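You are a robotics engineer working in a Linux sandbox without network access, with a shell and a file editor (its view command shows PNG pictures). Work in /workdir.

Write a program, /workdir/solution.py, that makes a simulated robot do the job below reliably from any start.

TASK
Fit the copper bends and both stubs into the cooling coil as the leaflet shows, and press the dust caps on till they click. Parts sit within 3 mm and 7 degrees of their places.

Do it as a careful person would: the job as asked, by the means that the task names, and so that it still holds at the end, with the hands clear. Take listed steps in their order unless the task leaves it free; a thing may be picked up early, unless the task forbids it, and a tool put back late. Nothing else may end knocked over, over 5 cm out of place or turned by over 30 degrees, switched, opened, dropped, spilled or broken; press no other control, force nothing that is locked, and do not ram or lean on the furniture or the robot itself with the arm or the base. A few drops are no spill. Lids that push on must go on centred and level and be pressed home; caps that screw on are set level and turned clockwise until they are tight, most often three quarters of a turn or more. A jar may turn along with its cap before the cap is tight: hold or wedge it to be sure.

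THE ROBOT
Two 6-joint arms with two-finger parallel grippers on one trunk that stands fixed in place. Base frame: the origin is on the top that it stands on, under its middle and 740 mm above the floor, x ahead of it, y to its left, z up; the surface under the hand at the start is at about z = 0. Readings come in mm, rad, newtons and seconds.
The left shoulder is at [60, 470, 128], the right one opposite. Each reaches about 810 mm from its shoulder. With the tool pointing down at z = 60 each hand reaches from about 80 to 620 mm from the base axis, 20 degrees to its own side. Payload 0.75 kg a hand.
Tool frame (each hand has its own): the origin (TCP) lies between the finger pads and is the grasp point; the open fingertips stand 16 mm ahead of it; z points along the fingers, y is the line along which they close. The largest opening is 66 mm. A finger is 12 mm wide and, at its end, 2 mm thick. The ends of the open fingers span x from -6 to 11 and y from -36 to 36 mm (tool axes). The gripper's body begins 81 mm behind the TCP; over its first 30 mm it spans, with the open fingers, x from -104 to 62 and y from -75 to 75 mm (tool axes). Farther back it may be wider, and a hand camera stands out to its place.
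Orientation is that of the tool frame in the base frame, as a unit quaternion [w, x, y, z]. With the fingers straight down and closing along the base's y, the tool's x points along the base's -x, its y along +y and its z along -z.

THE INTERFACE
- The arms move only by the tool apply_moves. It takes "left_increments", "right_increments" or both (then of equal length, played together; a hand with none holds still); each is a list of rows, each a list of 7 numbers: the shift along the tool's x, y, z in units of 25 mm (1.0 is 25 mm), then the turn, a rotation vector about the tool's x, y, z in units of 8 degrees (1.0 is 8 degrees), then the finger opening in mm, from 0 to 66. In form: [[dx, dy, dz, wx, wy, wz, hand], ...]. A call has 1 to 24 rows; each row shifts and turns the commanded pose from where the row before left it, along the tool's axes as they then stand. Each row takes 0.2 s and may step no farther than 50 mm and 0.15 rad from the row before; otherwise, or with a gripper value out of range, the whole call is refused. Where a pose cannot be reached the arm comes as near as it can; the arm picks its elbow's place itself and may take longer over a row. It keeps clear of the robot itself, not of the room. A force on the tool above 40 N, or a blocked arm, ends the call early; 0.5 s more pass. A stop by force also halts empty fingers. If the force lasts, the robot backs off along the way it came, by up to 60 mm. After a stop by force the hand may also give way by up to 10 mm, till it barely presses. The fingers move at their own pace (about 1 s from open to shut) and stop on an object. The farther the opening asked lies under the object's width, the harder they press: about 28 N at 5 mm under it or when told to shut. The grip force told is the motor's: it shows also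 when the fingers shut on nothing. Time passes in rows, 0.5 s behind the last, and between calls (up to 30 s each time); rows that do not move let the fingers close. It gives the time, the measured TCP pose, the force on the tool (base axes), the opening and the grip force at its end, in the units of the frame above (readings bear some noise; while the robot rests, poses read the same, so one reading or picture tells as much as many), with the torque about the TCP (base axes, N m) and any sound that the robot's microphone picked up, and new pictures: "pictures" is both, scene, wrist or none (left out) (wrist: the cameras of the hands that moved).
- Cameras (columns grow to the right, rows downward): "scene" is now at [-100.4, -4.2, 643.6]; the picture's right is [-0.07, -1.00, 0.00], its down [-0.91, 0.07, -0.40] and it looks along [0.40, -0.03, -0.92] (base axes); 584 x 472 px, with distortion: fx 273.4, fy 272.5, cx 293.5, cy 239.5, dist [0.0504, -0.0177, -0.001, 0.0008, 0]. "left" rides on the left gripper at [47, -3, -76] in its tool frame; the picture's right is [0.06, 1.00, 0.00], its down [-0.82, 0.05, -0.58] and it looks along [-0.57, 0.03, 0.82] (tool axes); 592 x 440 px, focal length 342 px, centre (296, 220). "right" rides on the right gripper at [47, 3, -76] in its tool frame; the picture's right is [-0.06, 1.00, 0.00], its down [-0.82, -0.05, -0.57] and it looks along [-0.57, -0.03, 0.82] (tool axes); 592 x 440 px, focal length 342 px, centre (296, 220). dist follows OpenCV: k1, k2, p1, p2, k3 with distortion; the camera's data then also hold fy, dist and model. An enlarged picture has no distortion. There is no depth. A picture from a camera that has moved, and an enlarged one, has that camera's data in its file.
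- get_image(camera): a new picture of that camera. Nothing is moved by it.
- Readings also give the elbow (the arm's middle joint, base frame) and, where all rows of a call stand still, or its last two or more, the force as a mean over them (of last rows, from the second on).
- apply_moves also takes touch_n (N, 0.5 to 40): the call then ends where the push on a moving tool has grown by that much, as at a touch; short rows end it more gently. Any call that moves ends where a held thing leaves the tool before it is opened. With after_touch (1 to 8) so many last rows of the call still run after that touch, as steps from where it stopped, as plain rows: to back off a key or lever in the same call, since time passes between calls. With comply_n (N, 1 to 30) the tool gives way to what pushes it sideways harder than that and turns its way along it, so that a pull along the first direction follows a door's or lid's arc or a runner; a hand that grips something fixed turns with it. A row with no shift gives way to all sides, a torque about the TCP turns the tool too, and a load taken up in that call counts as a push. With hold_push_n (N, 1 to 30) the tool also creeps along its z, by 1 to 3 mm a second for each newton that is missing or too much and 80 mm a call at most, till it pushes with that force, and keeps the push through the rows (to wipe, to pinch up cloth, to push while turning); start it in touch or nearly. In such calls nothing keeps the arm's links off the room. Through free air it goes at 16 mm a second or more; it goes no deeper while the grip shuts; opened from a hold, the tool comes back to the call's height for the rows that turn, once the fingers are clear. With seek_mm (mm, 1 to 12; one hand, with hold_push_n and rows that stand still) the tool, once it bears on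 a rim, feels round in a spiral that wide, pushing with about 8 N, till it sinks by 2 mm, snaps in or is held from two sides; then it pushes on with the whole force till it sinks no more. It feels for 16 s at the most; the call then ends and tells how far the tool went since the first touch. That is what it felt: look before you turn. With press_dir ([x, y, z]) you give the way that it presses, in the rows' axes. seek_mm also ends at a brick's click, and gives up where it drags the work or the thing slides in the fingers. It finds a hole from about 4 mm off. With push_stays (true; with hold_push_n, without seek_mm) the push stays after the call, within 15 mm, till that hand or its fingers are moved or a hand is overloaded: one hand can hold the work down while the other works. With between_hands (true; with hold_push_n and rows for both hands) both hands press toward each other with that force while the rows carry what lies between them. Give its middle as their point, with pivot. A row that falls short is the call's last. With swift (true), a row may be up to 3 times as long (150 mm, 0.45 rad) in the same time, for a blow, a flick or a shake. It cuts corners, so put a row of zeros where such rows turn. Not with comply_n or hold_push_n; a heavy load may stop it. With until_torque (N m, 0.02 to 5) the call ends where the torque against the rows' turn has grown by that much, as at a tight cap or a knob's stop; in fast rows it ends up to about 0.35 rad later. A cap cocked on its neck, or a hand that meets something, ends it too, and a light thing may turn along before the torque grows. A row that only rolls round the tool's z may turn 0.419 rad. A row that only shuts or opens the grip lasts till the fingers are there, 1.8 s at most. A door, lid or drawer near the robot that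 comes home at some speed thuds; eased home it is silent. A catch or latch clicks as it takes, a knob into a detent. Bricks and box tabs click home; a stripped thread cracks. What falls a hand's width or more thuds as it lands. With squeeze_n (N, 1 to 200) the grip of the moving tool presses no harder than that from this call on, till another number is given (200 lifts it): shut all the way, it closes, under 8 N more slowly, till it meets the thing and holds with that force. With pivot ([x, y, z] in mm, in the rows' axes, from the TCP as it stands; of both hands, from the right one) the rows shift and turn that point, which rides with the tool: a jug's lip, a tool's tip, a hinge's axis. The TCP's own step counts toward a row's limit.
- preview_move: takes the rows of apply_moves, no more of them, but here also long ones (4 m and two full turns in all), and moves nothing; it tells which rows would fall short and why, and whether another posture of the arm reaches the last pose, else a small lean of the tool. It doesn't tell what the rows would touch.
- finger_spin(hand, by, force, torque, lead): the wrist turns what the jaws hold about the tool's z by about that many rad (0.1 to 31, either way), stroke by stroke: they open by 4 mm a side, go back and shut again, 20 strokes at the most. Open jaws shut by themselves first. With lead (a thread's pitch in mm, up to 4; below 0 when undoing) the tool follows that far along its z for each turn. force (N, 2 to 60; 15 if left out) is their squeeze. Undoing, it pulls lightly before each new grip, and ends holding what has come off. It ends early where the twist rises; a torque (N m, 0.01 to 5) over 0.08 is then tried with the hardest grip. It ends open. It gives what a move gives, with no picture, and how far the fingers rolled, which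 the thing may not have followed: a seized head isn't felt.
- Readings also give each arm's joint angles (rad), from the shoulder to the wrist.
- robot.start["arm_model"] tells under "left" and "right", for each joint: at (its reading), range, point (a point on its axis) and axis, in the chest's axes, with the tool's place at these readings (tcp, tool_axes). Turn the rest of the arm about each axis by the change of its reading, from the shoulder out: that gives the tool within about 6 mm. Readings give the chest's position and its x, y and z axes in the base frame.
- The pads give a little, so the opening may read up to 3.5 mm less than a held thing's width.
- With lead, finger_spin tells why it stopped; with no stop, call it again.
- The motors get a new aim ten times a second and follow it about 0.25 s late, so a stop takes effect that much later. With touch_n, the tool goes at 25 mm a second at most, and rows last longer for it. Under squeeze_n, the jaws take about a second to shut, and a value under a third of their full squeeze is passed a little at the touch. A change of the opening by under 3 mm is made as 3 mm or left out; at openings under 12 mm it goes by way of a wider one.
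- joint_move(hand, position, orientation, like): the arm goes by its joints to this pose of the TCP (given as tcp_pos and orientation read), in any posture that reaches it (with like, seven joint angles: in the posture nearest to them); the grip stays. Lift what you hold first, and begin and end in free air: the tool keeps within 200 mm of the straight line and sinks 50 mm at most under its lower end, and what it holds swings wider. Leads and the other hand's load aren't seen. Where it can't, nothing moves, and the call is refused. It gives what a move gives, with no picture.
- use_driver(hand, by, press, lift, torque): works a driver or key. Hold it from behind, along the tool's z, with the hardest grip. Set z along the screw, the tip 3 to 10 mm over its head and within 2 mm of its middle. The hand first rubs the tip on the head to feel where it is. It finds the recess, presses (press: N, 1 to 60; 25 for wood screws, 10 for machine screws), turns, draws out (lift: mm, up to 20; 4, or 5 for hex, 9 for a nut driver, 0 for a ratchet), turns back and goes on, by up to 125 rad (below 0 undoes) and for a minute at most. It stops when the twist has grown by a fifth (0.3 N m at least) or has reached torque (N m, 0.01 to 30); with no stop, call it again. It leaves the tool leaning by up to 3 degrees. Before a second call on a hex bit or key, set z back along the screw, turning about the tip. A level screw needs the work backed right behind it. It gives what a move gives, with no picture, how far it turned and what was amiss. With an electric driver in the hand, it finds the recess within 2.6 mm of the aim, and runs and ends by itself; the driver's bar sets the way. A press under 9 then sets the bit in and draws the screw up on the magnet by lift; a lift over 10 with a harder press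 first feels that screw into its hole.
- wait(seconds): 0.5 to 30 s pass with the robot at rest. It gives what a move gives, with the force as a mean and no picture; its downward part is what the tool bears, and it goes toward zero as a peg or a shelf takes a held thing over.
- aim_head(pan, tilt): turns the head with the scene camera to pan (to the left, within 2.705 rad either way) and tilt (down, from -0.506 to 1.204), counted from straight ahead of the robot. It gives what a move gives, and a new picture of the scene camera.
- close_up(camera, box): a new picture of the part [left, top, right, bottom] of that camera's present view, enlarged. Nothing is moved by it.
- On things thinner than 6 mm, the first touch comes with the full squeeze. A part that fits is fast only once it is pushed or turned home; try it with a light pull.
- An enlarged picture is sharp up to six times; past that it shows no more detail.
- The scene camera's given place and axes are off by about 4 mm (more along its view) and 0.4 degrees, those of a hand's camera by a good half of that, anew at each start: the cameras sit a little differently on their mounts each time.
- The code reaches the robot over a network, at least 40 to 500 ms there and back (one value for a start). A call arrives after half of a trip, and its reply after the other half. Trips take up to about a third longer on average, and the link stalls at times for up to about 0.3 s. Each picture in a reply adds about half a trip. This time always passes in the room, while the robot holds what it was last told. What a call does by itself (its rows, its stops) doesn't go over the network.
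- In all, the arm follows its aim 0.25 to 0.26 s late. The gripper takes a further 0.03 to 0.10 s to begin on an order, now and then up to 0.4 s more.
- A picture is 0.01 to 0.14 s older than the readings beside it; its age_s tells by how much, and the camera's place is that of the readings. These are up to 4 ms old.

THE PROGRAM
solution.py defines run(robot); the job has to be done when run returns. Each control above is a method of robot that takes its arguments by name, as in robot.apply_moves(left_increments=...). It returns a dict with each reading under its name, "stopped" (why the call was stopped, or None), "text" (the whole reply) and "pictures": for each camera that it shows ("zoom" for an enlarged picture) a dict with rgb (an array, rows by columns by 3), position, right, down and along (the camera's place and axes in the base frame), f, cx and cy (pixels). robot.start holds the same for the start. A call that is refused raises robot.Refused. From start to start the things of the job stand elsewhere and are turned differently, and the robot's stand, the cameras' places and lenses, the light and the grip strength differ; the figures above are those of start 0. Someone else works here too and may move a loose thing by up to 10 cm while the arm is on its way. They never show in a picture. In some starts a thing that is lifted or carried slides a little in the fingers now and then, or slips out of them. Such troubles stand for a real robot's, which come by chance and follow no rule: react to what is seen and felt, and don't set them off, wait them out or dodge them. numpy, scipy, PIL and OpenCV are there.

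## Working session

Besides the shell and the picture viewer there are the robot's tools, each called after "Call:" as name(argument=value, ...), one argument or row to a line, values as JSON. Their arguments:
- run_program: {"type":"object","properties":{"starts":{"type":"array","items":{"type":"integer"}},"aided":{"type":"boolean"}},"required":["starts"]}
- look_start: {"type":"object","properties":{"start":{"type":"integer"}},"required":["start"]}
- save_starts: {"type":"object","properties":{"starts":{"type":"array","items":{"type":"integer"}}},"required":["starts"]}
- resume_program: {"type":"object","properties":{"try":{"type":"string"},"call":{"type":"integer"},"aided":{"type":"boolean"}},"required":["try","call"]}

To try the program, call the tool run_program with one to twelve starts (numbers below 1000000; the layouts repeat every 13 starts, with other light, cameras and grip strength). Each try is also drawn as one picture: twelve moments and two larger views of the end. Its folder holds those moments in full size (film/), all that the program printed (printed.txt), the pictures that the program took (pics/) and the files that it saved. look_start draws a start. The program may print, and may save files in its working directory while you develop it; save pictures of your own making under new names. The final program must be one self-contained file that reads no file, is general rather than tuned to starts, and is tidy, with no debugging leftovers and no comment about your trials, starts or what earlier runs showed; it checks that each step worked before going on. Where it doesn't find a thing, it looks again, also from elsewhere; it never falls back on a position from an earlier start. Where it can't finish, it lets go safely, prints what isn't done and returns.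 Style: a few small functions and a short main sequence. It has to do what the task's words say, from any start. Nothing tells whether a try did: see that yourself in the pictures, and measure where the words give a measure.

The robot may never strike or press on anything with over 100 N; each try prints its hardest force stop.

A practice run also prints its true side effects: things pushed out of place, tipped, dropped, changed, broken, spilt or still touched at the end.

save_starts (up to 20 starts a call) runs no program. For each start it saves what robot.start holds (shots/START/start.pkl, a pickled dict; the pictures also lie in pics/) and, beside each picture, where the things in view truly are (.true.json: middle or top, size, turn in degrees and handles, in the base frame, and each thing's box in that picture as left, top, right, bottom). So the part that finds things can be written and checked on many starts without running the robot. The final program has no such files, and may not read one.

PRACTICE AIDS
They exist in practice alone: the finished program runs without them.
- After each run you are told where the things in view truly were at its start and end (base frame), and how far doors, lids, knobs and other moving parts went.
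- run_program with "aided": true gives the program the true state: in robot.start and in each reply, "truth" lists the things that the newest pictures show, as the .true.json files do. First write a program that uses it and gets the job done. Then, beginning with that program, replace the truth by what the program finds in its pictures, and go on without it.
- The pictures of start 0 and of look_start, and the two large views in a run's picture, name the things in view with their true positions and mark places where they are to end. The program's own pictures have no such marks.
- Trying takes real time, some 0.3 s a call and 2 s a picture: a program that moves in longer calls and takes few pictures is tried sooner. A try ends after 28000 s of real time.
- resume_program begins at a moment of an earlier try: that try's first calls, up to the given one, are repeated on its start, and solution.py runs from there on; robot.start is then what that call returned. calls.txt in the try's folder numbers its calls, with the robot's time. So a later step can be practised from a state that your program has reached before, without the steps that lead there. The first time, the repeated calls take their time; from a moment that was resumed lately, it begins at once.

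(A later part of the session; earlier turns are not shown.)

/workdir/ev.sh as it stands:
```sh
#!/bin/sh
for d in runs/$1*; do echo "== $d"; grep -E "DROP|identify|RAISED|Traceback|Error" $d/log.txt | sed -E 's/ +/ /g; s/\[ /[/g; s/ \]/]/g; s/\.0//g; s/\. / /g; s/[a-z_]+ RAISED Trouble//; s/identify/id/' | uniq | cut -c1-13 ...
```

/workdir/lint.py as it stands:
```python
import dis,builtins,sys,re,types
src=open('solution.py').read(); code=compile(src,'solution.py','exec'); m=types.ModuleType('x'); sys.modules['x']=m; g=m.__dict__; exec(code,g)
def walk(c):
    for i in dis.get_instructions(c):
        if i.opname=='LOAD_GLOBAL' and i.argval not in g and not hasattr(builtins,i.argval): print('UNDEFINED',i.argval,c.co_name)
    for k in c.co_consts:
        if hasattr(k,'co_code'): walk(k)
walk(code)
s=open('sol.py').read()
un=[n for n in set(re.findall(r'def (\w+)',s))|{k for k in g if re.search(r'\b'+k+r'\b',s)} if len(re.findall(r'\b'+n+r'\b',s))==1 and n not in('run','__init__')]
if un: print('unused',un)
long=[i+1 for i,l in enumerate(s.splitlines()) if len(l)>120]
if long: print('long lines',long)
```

Call:
run_program(
  starts=[41,42,45,48],
  aided=true,
)

```text
start 41: the program ran to its end; ended at 1197 s after 612 calls; force stops 0; side effects: none; picture: runs/020_start41/film.png
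truly, at the start (base frame, mm): narrow coil bend middle [226.0, 371.0, 35.0], turned -92.0 degrees; narrow coil bend middle [272.0, 369.0, 35.0], turned -92.0 degrees; narrow coil bend middle [318.0, 367.0, 35.0], turned -92.0 degrees; narrow coil bend middle [363.0, 365.0, 35.0], turned -92.0 degrees; narrow coil bend middle [104.0, -197.0, 35.0], turned -98.0 degrees; narrow coil bend middle [149.0, -203.0, 35.0], turned -98.0 degrees; wide coil bend middle [195.0, -209.0, 37.0], turned -98.0 degrees; inlet stub middle [337.0, 85.0, 36.0], turned 13.0 degrees; wide outlet stub middle [354.0, -124.0, 31.0], turned -25.0 degrees; red dust cap middle [389.0, -74.0, 9.0], turned 125.0 degrees; blue dust cap middle [157.0, -321.0, 9.0], turned 35.0 degrees; finned cooling coil middle [223.0, 74.0, 62.0], turned -90.0 degrees; leaflet middle [550.0, 201.0, 133.0], turned -91.0 degrees; drilled kitting block middle [172.0, -206.0, 10.0], turned -8.0 degrees; drilled kitting block middle [295.0, 368.0, 10.0], turned -2.0 degrees
truly, at the end (base frame, mm): narrow coil bend middle [201.0, 160.0, 139.0], turned 90.0 degrees; narrow coil bend middle [245.0, 140.0, 139.0], turned -90.0 degrees; narrow coil bend middle [246.0, 83.0, 106.0], turned 21.0 degrees; narrow coil bend middle [245.0, 64.0, 139.0], turned -90.0 degrees; narrow coil bend middle [201.0, 84.0, 139.0], turned -90.0 degrees; narrow coil bend middle [245.0, -11.0, 139.0], turned -90.0 degrees; wide coil bend middle [196.0, -210.0, 37.0], turned -98.0 degrees; inlet stub middle [337.0, 85.0, 36.0], turned 13.0 degrees; wide outlet stub middle [354.0, -124.0, 31.0], turned -25.0 degrees; red dust cap middle [389.0, -74.0, 9.0], turned 125.0 degrees; blue dust cap middle [157.0, -321.0, 9.0], turned 35.0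 degrees; drilled kitting block middle [291.0, 369.0, 10.0], turned -3.0 degrees; drilled kitting block middle [173.0, -206.0, 10.0], turned -8.0 degrees; leaflet middle [550.0, 201.0, 133.0], turned -91.0 degrees
Looking again, because the narrow bend has slipped out of the fingers.
Looking again, because no narrow bend is found within reach.
Looking again, because no narrow bend is found within reach.
Looking again, because no narrow bend is found within reach.
Looking again, because no narrow bend is found within reach.
Looking again, because no narrow bend is found within reach.
Looking again, because no narrow bend is found within reach.
Looking again, because no narrow bend is found within reach.
Looking again, because no narrow bend is found within reach.
Looking again, because no narrow bend is found within reach.
Not fitted: narrow bend, wide bend, inlet stub, outlet stub, red cap, blue cap

start 42: the program ran to its end; ended at 1049 s after 545 calls; force stops 0; side effects: none; picture: runs/020_start42/film.png
truly, at the start (base frame, mm): narrow coil bend middle [264.0, 353.0, 35.0], turned -79.0 degrees; narrow coil bend middle [309.0, 362.0, 35.0], turned -79.0 degrees; narrow coil bend middle [354.0, 371.0, 35.0], turned -79.0 degrees; narrow coil bend middle [399.0, 380.0, 35.0], turned -79.0 degrees; narrow coil bend middle [244.0, -199.0, 35.0], turned -99.0 degrees; narrow coil bend middle [290.0, -206.0, 35.0], turned -99.0 degrees; wide coil bend middle [335.0, -213.0, 37.0], turned -99.0 degrees; inlet stub middle [331.0, -90.0, 36.0], turned -4.0 degrees; wide outlet stub middle [390.0, 68.0, 31.0], turned -51.0 degrees; red dust cap middle [118.0, -207.0, 9.0], turned -42.0 degrees; blue dust cap middle [402.0, -120.0, 9.0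], turned -145.0 degrees; finned cooling coil middle [223.0, 74.0, 62.0], turned -90.0 degrees; drilled kitting block middle [312.0, -210.0, 10.0], turned -9.0 degrees; drilled kitting block middle [331.0, 366.0, 10.0], turned 11.0 degrees; leaflet middle [567.0, 26.0, 133.0], turned -89.0 degrees
truly, at the end (base frame, mm): narrow coil bend middle [245.0, 64.0, 139.0], turned -90.0 degrees; narrow coil bend middle [201.0, 83.0, 139.0], turned -90.0 degrees; narrow coil bend middle [245.0, 140.0, 139.0], turned -90.0 degrees; narrow coil bend middle [201.0, 159.0, 139.0], turned -90.0 degrees; narrow coil bend middle [245.0, -11.0, 139.0], turned -91.0 degrees; narrow coil bend middle [235.0, -32.0, 106.0], turned -71.0 degrees; wide coil bend middle [334.0, -215.0, 37.0], turned -99.0 degrees; inlet stub middle [331.0, -90.0, 36.0], turned -4.0 degrees; wide outlet stub middle [390.0, 68.0, 31.0], turned -51.0 degrees; red dust cap middle [118.0, -207.0, 9.0], turned -42.0 degrees; blue dust cap middle [402.0, -120.0, 9.0], turned -145.0 degrees; drilled kitting block middle [331.0, 366.0, 10.0], turned 11.0 degrees; drilled kitting block middle [312.0, -211.0, 10.0], turned -9.0 degrees
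Looking again, because the narrow bend has slipped out of the fingers.
Looking again, because the narrow bend has slipped out of the fingers.
Looking again, because no narrow bend is found within reach.
Looking again, because no narrow bend is found within reach.
Looking again, because no narrow bend is found within reach.
Looking again, because no narrow bend is found within reach.
Looking again, because no narrow bend is found within reach.
Looking again, because no narrow bend is found within reach.
Looking again, because no narrow bend is found within reach.
Looking again, because no narrow bend is found within reach.
Looking again, because no narrow bend is found within reach.
Not fitted: narrow bend, wide bend, inlet stub, outlet stub, red cap, blue cap

start 45: the program ran to its end; ended at 2919 s after 1290 calls; force stops 0; side effects: none; picture: runs/020_start45/film.png
truly, at the start (base frame, mm): narrow coil bend middle [192.0, 291.0, 35.0], turned -52.0 degrees; narrow coil bend middle [229.0, 319.0, 35.0], turned -52.0 degrees; narrow coil bend middle [265.0, 348.0, 35.0], turned -52.0 degrees; narrow coil bend middle [301.0, 376.0, 35.0], turned -52.0 degrees; narrow coil bend middle [129.0, -247.0, 35.0], turned -85.0 degrees; narrow coil bend middle [174.0, -243.0, 35.0], turned -85.0 degrees; wide coil bend middle [220.0, -239.0, 37.0], turned -85.0 degrees; inlet stub middle [370.0, -236.0, 36.0], turned 95.0 degrees; wide outlet stub middle [427.0, -43.0, 31.0], turned 93.0 degrees; red dust cap middle [512.0, -133.0, 9.0], turned 9.0 degrees; blue dust cap middle [548.0, -224.0, 9.0], turned -9.0 degrees; finned cooling coil middle [273.0, 24.0, 62.0], turned -90.0 degrees; drilled kitting block middle [197.0, -241.0, 10.0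], turned 5.0 degrees; drilled kitting block middle [247.0, 334.0, 10.0], turned 38.0 degrees; leaflet middle [657.0, 135.0, 133.0], turned -88.0 degrees
truly, at the end (base frame, mm): narrow coil bend middle [251.0, 34.0, 139.0], turned -90.0 degrees; narrow coil bend middle [295.0, 90.0, 139.0], turned -89.0 degrees; narrow coil bend middle [295.0, 15.0, 139.0], turned 91.0 degrees; narrow coil bend middle [251.0, 109.0, 139.0], turned -90.0 degrees; narrow coil bend middle [295.0, -62.0, 139.0], turned -90.0 degrees; narrow coil bend middle [251.0, -43.0, 139.0], turned -90.0 degrees; wide coil bend middle [273.0, -109.0, 141.0], turned -23.0 degrees; inlet stub middle [251.0, 166.0, 148.0], turned 104.0 degrees; wide outlet stub middle [295.0, 148.0, 143.0], turned 15.0 degrees; red dust cap middle [251.0, 166.0, 181.0], turned 89.0 degrees; blue dust cap middle [88.0, -120.0, 12.0], turned -131.0 degrees; drilled kitting block middle [247.0, 334.0, 10.0], turned 38.0 degrees; drilled kitting block middle [196.0, -244.0, 10.0], turned 6.0 degrees
Looking again, because the narrow bend has slipped out of the fingers.
Looking again, because the narrow bend is not as it was seen.
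Looking again, because the narrow bend is not as it was seen.
Looking again, because the narrow bend is not as it was seen.
Looking again, because the narrow bend is askew in the fingers.
Looking again, because the narrow bend is not as it was seen.
Looking again, because the narrow bend is not as it was seen.
Looking again, because the narrow bend has slipped out of the fingers.
Looking again, because no narrow bend is found within reach.
Looking again, because the narrow bend is askew in the fingers.
Looking again, because the wide bend has slipped out of the fingers.
Looking again, because the inlet stub has slipped out of the fingers.
Looking again, because the blue cap has slipped out of the fingers.
Looking again, because the blue cap is not as it was seen.
Looking again, because the blue cap can't be put there as it is held.
Looking again, because the blue cap is not as it was seen.
Looking again, because the blue cap is not as it was seen.
Looking again, because the blue cap is not as it was seen.
Looking again, because the blue cap is not as it was seen.
Looking again, because the blue cap is not as it was seen.
Looking again, because the blue cap is not as it was seen.
Not fitted: blue cap

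start 48: the program ran to its end; ended at 2622 s after 1296 calls; force stops 0; side effects: none; picture: runs/020_start48/film.png
truly, at the start (base frame, mm): narrow coil bend middle [251.0, 346.0, 35.0], turned -63.0 degrees; narrow coil bend middle [293.0, 366.0, 35.0], turned -63.0 degrees; narrow coil bend middle [334.0, 387.0, 35.0], turned -63.0 degrees; narrow coil bend middle [375.0, 408.0, 35.0], turned -63.0 degrees; narrow coil bend middle [280.0, -180.0, 35.0], turned -88.0 degrees; narrow coil bend middle [326.0, -178.0, 35.0], turned -88.0 degrees; wide coil bend middle [372.0, -177.0, 37.0], turned -88.0 degrees; inlet stub middle [100.0, -147.0, 36.0], turned 137.0 degrees; wide outlet stub middle [174.0, -216.0, 31.0], turned 62.0 degrees; red dust cap middle [556.0, -116.0, 9.0], turned 68.0 degrees; blue dust cap middle [235.0, -294.0, 9.0], turned -17.0 degrees; finned cooling coil middle [273.0, 74.0, 62.0], turned -90.0 degrees; drilled kitting block middle [349.0, -178.0, 10.0], turned 2.0 degrees; leaflet middle [599.0, 153.0, 133.0], turned -94.0 degrees; drilled kitting block middle [313.0, 377.0, 10.0], turned 27.0 degrees
truly, at the end (base frame, mm): narrow coil bend middle [295.0, 64.0, 139.0], turned -90.0 degrees; narrow coil bend middle [251.0, 84.0, 139.0], turned -90.0 degrees; narrow coil bend middle [295.0, 140.0, 139.0], turned -90.0 degrees; narrow coil bend middle [251.0, 159.0, 139.0], turned -91.0 degrees; narrow coil bend middle [295.0, -12.0, 139.0], turned -90.0 degrees; narrow coil bend middle [251.0, 7.0, 139.0], turned -90.0 degrees; wide coil bend middle [273.0, -59.0, 141.0], turned 157.0 degrees; inlet stub middle [251.0, 217.0, 148.0], turned 136.0 degrees; wide outlet stub middle [295.0, 197.0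, 143.0], turned -64.0 degrees; red dust cap middle [40.0, -41.0, 9.0], turned 4.0 degrees; blue dust cap middle [235.0, -294.0, 9.0], turned -17.0 degrees; drilled kitting block middle [313.0, 377.0, 10.0], turned 27.0 degrees; drilled kitting block middle [347.0, -181.0, 10.0], turned 2.0 degrees; seal carton middle [198.0, -820.0, 9.0], turned -98.0 degrees
Looking again, because the narrow bend has slipped out of the fingers.
Looking again, because the narrow bend is askew in the fingers.
Looking again, because the narrow bend has slipped out of the fingers.
Looking again, because the narrow bend has slipped out of the fingers.
Looking again, because the narrow bend has slipped out of the fingers.
Looking again, because the wide bend has slipped out of the fingers.
Looking again, because the inlet stub has slipped out of the fingers.
Looking again, because no inlet stub is found within reach.
Looking again, because the outlet stub has slipped out of the fingers.
Looking again, because the red cap has slipped out of the fingers.
Looking again, because no red cap is found within reach.
Looking again, because no red cap is found within reach.
Looking again, because no red cap is found within reach.
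Looking again, because no red cap is found within reach.
Looking again, because no red cap is found within reach.
Looking again, because no red cap is found within reach.
Looking again, because no red cap is found within reach.
Looking again, because no red cap is found within reach.
Not fitted: red cap, blue cap
```

```bash
cd /workdir && ls src && wc -l src/*.py && cat build.sh
```

```text
a_geometry.py
b_vision.py
c_arm.py
d_bench.py
e_hand.py
f_job.py
  263 src/a_geometry.py
  220 src/b_vision.py
  250 src/c_arm.py
  208 src/d_bench.py
  356 src/e_hand.py
  151 src/f_job.py
 1448 total
#!/bin/sh
cd /workdir; cat src/*.py "$@" > solution.py; python3 -c "import ast;ast.parse(open('solution.py').read())"; cat src/*.py > sol.py
python3 lint.py
```

```bash
cd /workdir && ./ev.sh 020 60 | cut -c1-220
```

```text
== runs/020_start41
[84] id inlet stub [361 88 10.] 0.28 [334 83 36.] tilt 5 ('inlet stub', [337, 85, 36], 0)
[96] id inlet stub [45 390 158.] 0.11 [53 423 162.] tilt 4 ('narrow coil', [226, 371, 35], 0)
[280] DROP seat narrow bend [192 80 150.]
[283] ('the narrow bend has slipped out of the fingers')
[306] id narrow bend [46 391 158.] 0.14 [43 423 137.] tilt 5 ('drilled kit', [291, 369, 10], 0)
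[317] id narrow bend [223 81 118.] 0.65 [240 80 108.] tilt 90 ('narrow coil', [246, 83, 106], 90)
[387] id narrow bend [202 52 150.] 0.25 [226 72 125.] tilt 161 ('narrow coil', [245, 64, 139], 0)
[399] id narrow bend [45 390 158.] 06 [48 405 181.] tilt 136 ('narrow coil', [201, 160, 139], 0)
[411] id narrow bend [236 96 122.] 0.64 [240 80 108.] tilt 91 ('narrow coil', [246, 83, 106], 90)
[434] id narrow bend [236 96 122.] 0.68 [240 80 108.] tilt 90 ('narrow coil', [246, 83, 106], 90)
[458] id narrow bend [236 96 122.] 0.65 [240 80 108.] tilt 90 ('narrow coil', [246, 83, 106], 90)
[481] id narrow bend [235 96 122.] 0.71 [240 80 108.] tilt 90 ('narrow coil', [246, 83, 106], 90)
[504] id narrow bend [202 52 150.] 0.27 [227 66 125.] tilt 170 ('narrow coil', [245, 64, 139], 0)
[516] id narrow bend [44 389 162.] 04 [54 402 200.] tilt 122 ('narrow coil', [201, 160, 139], 0)
[527] id narrow bend [236 96 122.] 0.67 [240 80 108.] tilt 89 ('narrow coil', [246, 83, 106], 90)
[551] id narrow bend [235 96 122.] 0.65 [240 80 108.] tilt 90 ('narrow coil', [246, 83, 106], 90)
[574] id narrow bend [236 96 122.] 0.63 [240 80 108.] tilt 90 ('narrow coil', [246, 83, 106], 90)
[598] id narrow bend [202 52 150.] 0.30 [229 61 126.] tilt 175 ('narrow coil', [245, 64, 139], 0)
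[610] id narrow bend [236 96 122.] 0.67 [240 80 108.] tilt 89 ('narrow coil', [246, 83, 106], 90)
== runs/020_start42
[87] DROP seat narrow bend [246 138 150.]
[90] ('the narrow bend has slipped out of the fingers')
[113] id narrow bend [241 131 122.] 0.84 [246 152 126.] tilt 0 ('narrow coil', [244, 157, 127], 0)
[196] DROP seat narrow bend [247 -18 150.]
[199] ('the narrow bend has slipped out of the fingers')
[223] id narrow bend [54 395 166.] 04 [45 411 186.] tilt 109 ('narrow coil', [309, 362, 35], 0)
[235] id narrow bend [229 -34 118.] 0.70 [237 -37 108.] tilt 89 ('narrow coil', [235, -32, 106], 90)
[360] id narrow bend [54 395 166.] 02 [47 387 213.] tilt 140 ('narrow coil', [201, 159, 139], 0)
[372] id narrow bend [229 -34 118.] 0.64 [237 -36 108.] tilt 89 ('narrow coil', [235, -32, 106], 90)
[394] id narrow bend [229 -34 118.] 0.64 [237 -36 108.] tilt 88 ('narrow coil', [235, -32, 106], 90)
[417] id narrow bend [229 -34 118.] 0.65 [237 -36 108.] tilt 89 ('narrow coil', [235, -32, 106], 90)
[440] id narrow bend [45 394 162.] 05 [47 414 192.] tilt 136 ('narrow coil', [201, 159, 139], 0)
[451] id narrow bend [229 -34 118.] 0.67 [237 -36 108.] tilt 90 ('narrow coil', [235, -32, 106], 90)
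[474] id narrow bend [229 -34 118.] 0.65 [237 -36 108.] tilt 89 ('narrow coil', [235, -32, 106], 90)
[497] id narrow bend [229 -34 118.] 0.66 [237 -36 108.] tilt 90 ('narrow coil', [235, -32, 106], 90)
[520] id narrow bend [229 -34 118.] 0.63 [236 -36 108.] tilt 89 ('narrow coil', [235, -32, 106], 90)
[543] id narrow bend [229 -34 118.] 0.67 [237 -36 108.] tilt 89 ('narrow coil', [235, -32, 106], 90)
== runs/020_start45
[87] DROP low narrow bend [268 339 39.]
[90] ('the narrow bend has slipped out of the fingers')
[112] id narrow bend [281 348 26.] 0.69 [285 354 27.] tilt 90 ('narrow coil', [280, 361, 25], 90)
 [120] ('the narrow bend is not as it was seen')
[120] ('the narrow bend is not as it was seen')
[143] id narrow bend [281 348 26.] 0.68 [285 354 27.] tilt 91 ('narrow coil', [280, 361, 25], 90)
 [150] ('the narrow bend is not as it was seen')
[150] ('the narrow bend is not as it was seen')
[172] id narrow bend [281 348 26.] 0.63 [285 354 27.] tilt 89 ('narrow coil', [280, 361, 25], 90)
 [181] ('the narrow bend is not as it was seen')
[181] ('the narrow bend is not as it was seen')
[204] id narrow bend [281 349 26.] 0.67 [285 354 27.] tilt 90 ('narrow coil', [280, 361, 25], 90)
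 [283] ('the narrow bend is askew in the fingers')
[283] ('the narrow bend is askew in the fingers')
[283] ("the narrow bend can't be put there as it is held")
 [288] ('the narrow bend is askew in the fingers')
[316] id narrow bend [146 166 10.] 0.99 [142 162 26.] tilt 0 ('narrow coil', [138, 165, 27], 0)
 [395] ('the narrow bend is not as it was seen')
[395] ('the narrow bend is not as it was seen')
 [409] ('the narrow bend is not as it was seen')
[409] ('the narrow bend is not as it was seen')
[432] id narrow bend [319 380 26.] 0.94 [311 372 34.] tilt 11 ('narrow coil', [304, 379, 35], 11)
[520] DROP low narrow bend [179 -250 49.]
[523] ('the narrow bend has slipped out of the fingers')
[546] id narrow bend [95 -343 10.] 0.66 [97 -343 4.] tilt 96 ('narrow coil', [97, -337, 6], 90)
[568] id narrow bend [95 -343 10.] 0.75 [97 -343 8.] tilt 91 ('narrow coil', [97, -337, 6], 90)
 [585] ('the narrow bend is askew in the fingers')
[585] ('the narrow bend is askew in the fingers')
[585] ("the narrow bend can't be put there as it is held")
 [590] ('the narrow bend is askew in the fingers')
[619] id narrow bend [340 -302 10.] 0.98 [334 -294 26.] tilt 0 ('narrow coil', [333, -289, 27], 0)
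[674] DROP low wide bend [222 -249 54.]
[677] ('the wide bend has slipped out of the fingers')
[699] id wide bend [230 -252 26.] 0.86 [223 -246 47.] tilt 0 ('wide coil b', [221, -241, 48], 0)
 [747] DROP seat inlet stub [81 -106 40.]
 [750] ('the inlet stub has slipped out of the fingers')
[750] ('the inlet stub has slipped out of the fingers')
[772] id inlet stub [122 -99 10.] 0.64 [122 -101 11.] tilt 90 ('inlet stub', [119, -95, 11], 90)
[1037] DROP low blue cap [553 -228 28.]
[1040] ('the blue cap has slipped out of the fingers')
 [1055] ('the blue cap is not as it was seen')
[1055] ('the blue cap is not as it was seen')
[1078] id blue cap [494 -254 10.] 0.81 [495 -252 9.] tilt 179 ('blue dust c', [493, -246, 9], 180)
[1133] ("the blue cap can't be put there as it is held")
 [1162] ('the blue cap is not as it was seen')
[1162] ('the blue cap is not as it was seen')
[1187] id blue cap [90 -123 10.] 0.89 [91 -126 12.] tilt 91 ('blue dust c', [88, -120, 12], 92)
 [1190] ('the blue cap is not as it was seen')
[1190] ('the blue cap is not as it was seen')
[1213] id blue cap [90 -123 10.] 0.88 [91 -126 12.] tilt 91 ('blue dust c', [88, -120, 12], 92)
 [1216] ('the blue cap is not as it was seen')
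[1216] ('the blue cap is not as it was seen')
[1240] id blue cap [90 -123 10.] 0.86 [90 -126 12.] tilt 91 ('blue dust c', [88, -120, 12], 92)
 [1243] ('the blue cap is not as it was seen')
[1243] ('the blue cap is not as it was seen')
 [1261] ('the blue cap is not as it was seen')
[1261] ('the blue cap is not as it was seen')
[1285] id blue cap [90 -123 10.] 0.89 [90 -126 12.] tilt 91 ('blue dust c', [88, -120, 12], 92)
 [1288] ('the blue cap is not as it was seen')
[1288] ('the blue cap is not as it was seen')
== runs/020_start48
[124] DROP low narrow bend [247 349 38.]
[127] ('the narrow bend has slipped out of the fingers')
[150] id narrow bend [223 330 22.] 0.62 [221 327 20.] tilt 129 ('narrow coil', [227, 325, 18], 130)
 [192] ('the narrow bend is askew in the fingers')
[192] ('the narrow bend is askew in the fingers')
 [197] ('the narrow bend is askew in the fingers')
[229] id narrow bend [99 129 10.] 0.98 [97 126 26.] tilt 0 ('narrow coil', [103, 123, 27], 0)
[283] DROP low narrow bend [277 -181 50.]
[286] ('the narrow bend has slipped out of the fingers')
[308] id narrow bend [288 -187 26.] 0.93 [276 -182 45.] tilt 0 ('narrow coil', [280, -186, 46], 0)
[367] DROP seat narrow bend [245 163 149.]
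[370] ('the narrow bend has slipped out of the fingers')
[446] DROP seat narrow bend [245 12 146.]
[449] ('the narrow bend has slipped out of the fingers')
[486] DROP low wide bend [367 -181 42.]
[489] ('the wide bend has slipped out of the fingers')
[512] id wide bend [37 393 158.] 03 [8 392 172.] tilt 3 ('narrow coil', [251, 159, 139], 0)
[524] id wide bend [391 -324 10.] 0.83 [396 -324 8.] tilt 89 ('wide coil b', [398, -329, 6], 90)
[608] DROP seat inlet stub [244 222 155.]
[611] ('the inlet stub has slipped out of the fingers')
[634] id inlet stub [283 245 106.] 05 [257 230 129.] tilt 95 ('inlet stub', [251, 217, 148], 0)
[646] id inlet stub [44 393 162.] 05 [14 373 170.] tilt 155 ('inlet stub', [251, 217, 148], 0)
[659] id inlet stub [-12 420 62.] 0.14 [4 444 9.] tilt 158 ('drilled kit', [313, 377, 10], 0)
[671] id inlet stub [268 -159 26.] 00 [269 -133 46.] tilt 175 ('drilled kit', [347, -181, 10], 0)
[682] id inlet stub [-77 449 10.] 0.12 [-99 424 70.] tilt 82 ('inlet stub', [251, 217, 148], 0)
[695] id inlet stub [544 -516 10.] 05 [553 -526 -26.] tilt 84 ('blue dust c', [235, -294, 9], 0)
[707] id inlet stub [264 -517 10.] 05 [285 -532 -52.] tilt 88 ('blue dust c', [235, -294, 9], 0)
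[727] id inlet stub [59 -66 10.] 00 [77 -51 -31.] tilt 170 ('wide outlet', [174, -216, 31], 0)
[749] id inlet stub [-7 14 130.] 0.11 [-27 29 149.] tilt 162 ('narrow coil', [251, 7, 139], 0)
[762] id inlet stub [248 -211 18.] 0.10 [273 -191 17.] tilt 88 ('drilled kit', [347, -181, 10], 0)
[777] id inlet stub [227 53 106.] 02 [229 32 102.] tilt 162 ('narrow coil', [251, 7, 139], 0)
[788] id inlet stub [36 13 62.] 01 [25 -12 81.] tilt 90 ('narrow coil', [251, 7, 139], 0)
[802] id inlet stub [84 413 186.] 0.10 [56 416 196.] tilt 82 ('inlet stub', [251, 217, 148], 0)
[813] id inlet stub [219 342 22.] 05 [234 348 -8.] tilt 147 ('drilled kit', [313, 377, 10], 0)
[828] id inlet stub [366 -206 26.] 06 [368 -196 -1.] tilt 4 ('drilled kit', [347, -181, 10], 0)
[841] id inlet stub [411 -199 26.] 03 [391 -172 18.] tilt 92 ('drilled kit', [347, -181, 10], 0)
[853] id inlet stub [408 -145 26.] 07 [410 -146 26.] tilt 150 ('drilled kit', [347, -181, 10], 0)
[869] id inlet stub [82 55 10.] 00 [77 76 -36.] tilt 156 ('finned cool', [273, 74, 62], 0)
[883] id inlet stub [302 145 162.] 02 [285 146 136.] tilt 175 ('narrow coil', [295, 140, 139], 0)
[933] DROP low outlet stub [172 -216 42.]
[936] ('the outlet stub has slipped out of the fingers')
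[959] id outlet stub [43 393 162.] 07 [16 374 186.] tilt 88 ('inlet stub', [251, 217, 148], 0)
[972] id outlet stub [41 386 86.] 07 [39 395 103.] tilt 157 ('inlet stub', [251, 217, 148], 0)
[985] id outlet stub [-11 417 62.] 04 [-42 437 32.] tilt 97 ('drilled kit', [313, 377, 10], 0)
[998] id outlet stub [155 -253 10.] 0.75 [155 -251 10.] tilt 89 ('wide outlet', [159, -254, 10], 90)
 [1110] DROP seat red cap [100 112 53.]
 [1113] ('the red cap has slipped out of the fingers')
[1113] ('the red cap has slipped out of the fingers')
[1137] id red cap [29 -40 46.] 0.73 [35 -41 9.] tilt 92 ('red dust ca', [40, -41, 9], 92)
[1160] id red cap [29 -40 46.] 0.69 [34 -41 9.] tilt 92 ('red dust ca', [40, -41, 9], 92)
[1182] id red cap [29 -40 46.] 0.73 [34 -41 9.] tilt 90 ('red dust ca', [40, -41, 9], 92)
[1205] id red cap [29 -40 46.] 0.68 [35 -41 9.] tilt 91 ('red dust ca', [40, -41, 9], 92)
[1228] id red cap [29 -40 46.] 0.72 [35 -41 9.] tilt 92 ('red dust ca', [40, -41, 9], 92)
[1250] id red cap [29 -40 46.] 0.74 [35 -41 9.] tilt 92 ('red dust ca', [40, -41, 9], 92)
[1272] id red cap [29 -40 46.] 0.74 [34 -41 9.] tilt 90 ('red dust ca', [40, -41, 9], 92)
[1294] id red cap [29 -40 46.] 0.74 [34 -41 9.] tilt 91 ('red dust ca', [40, -41, 9], 92)
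```

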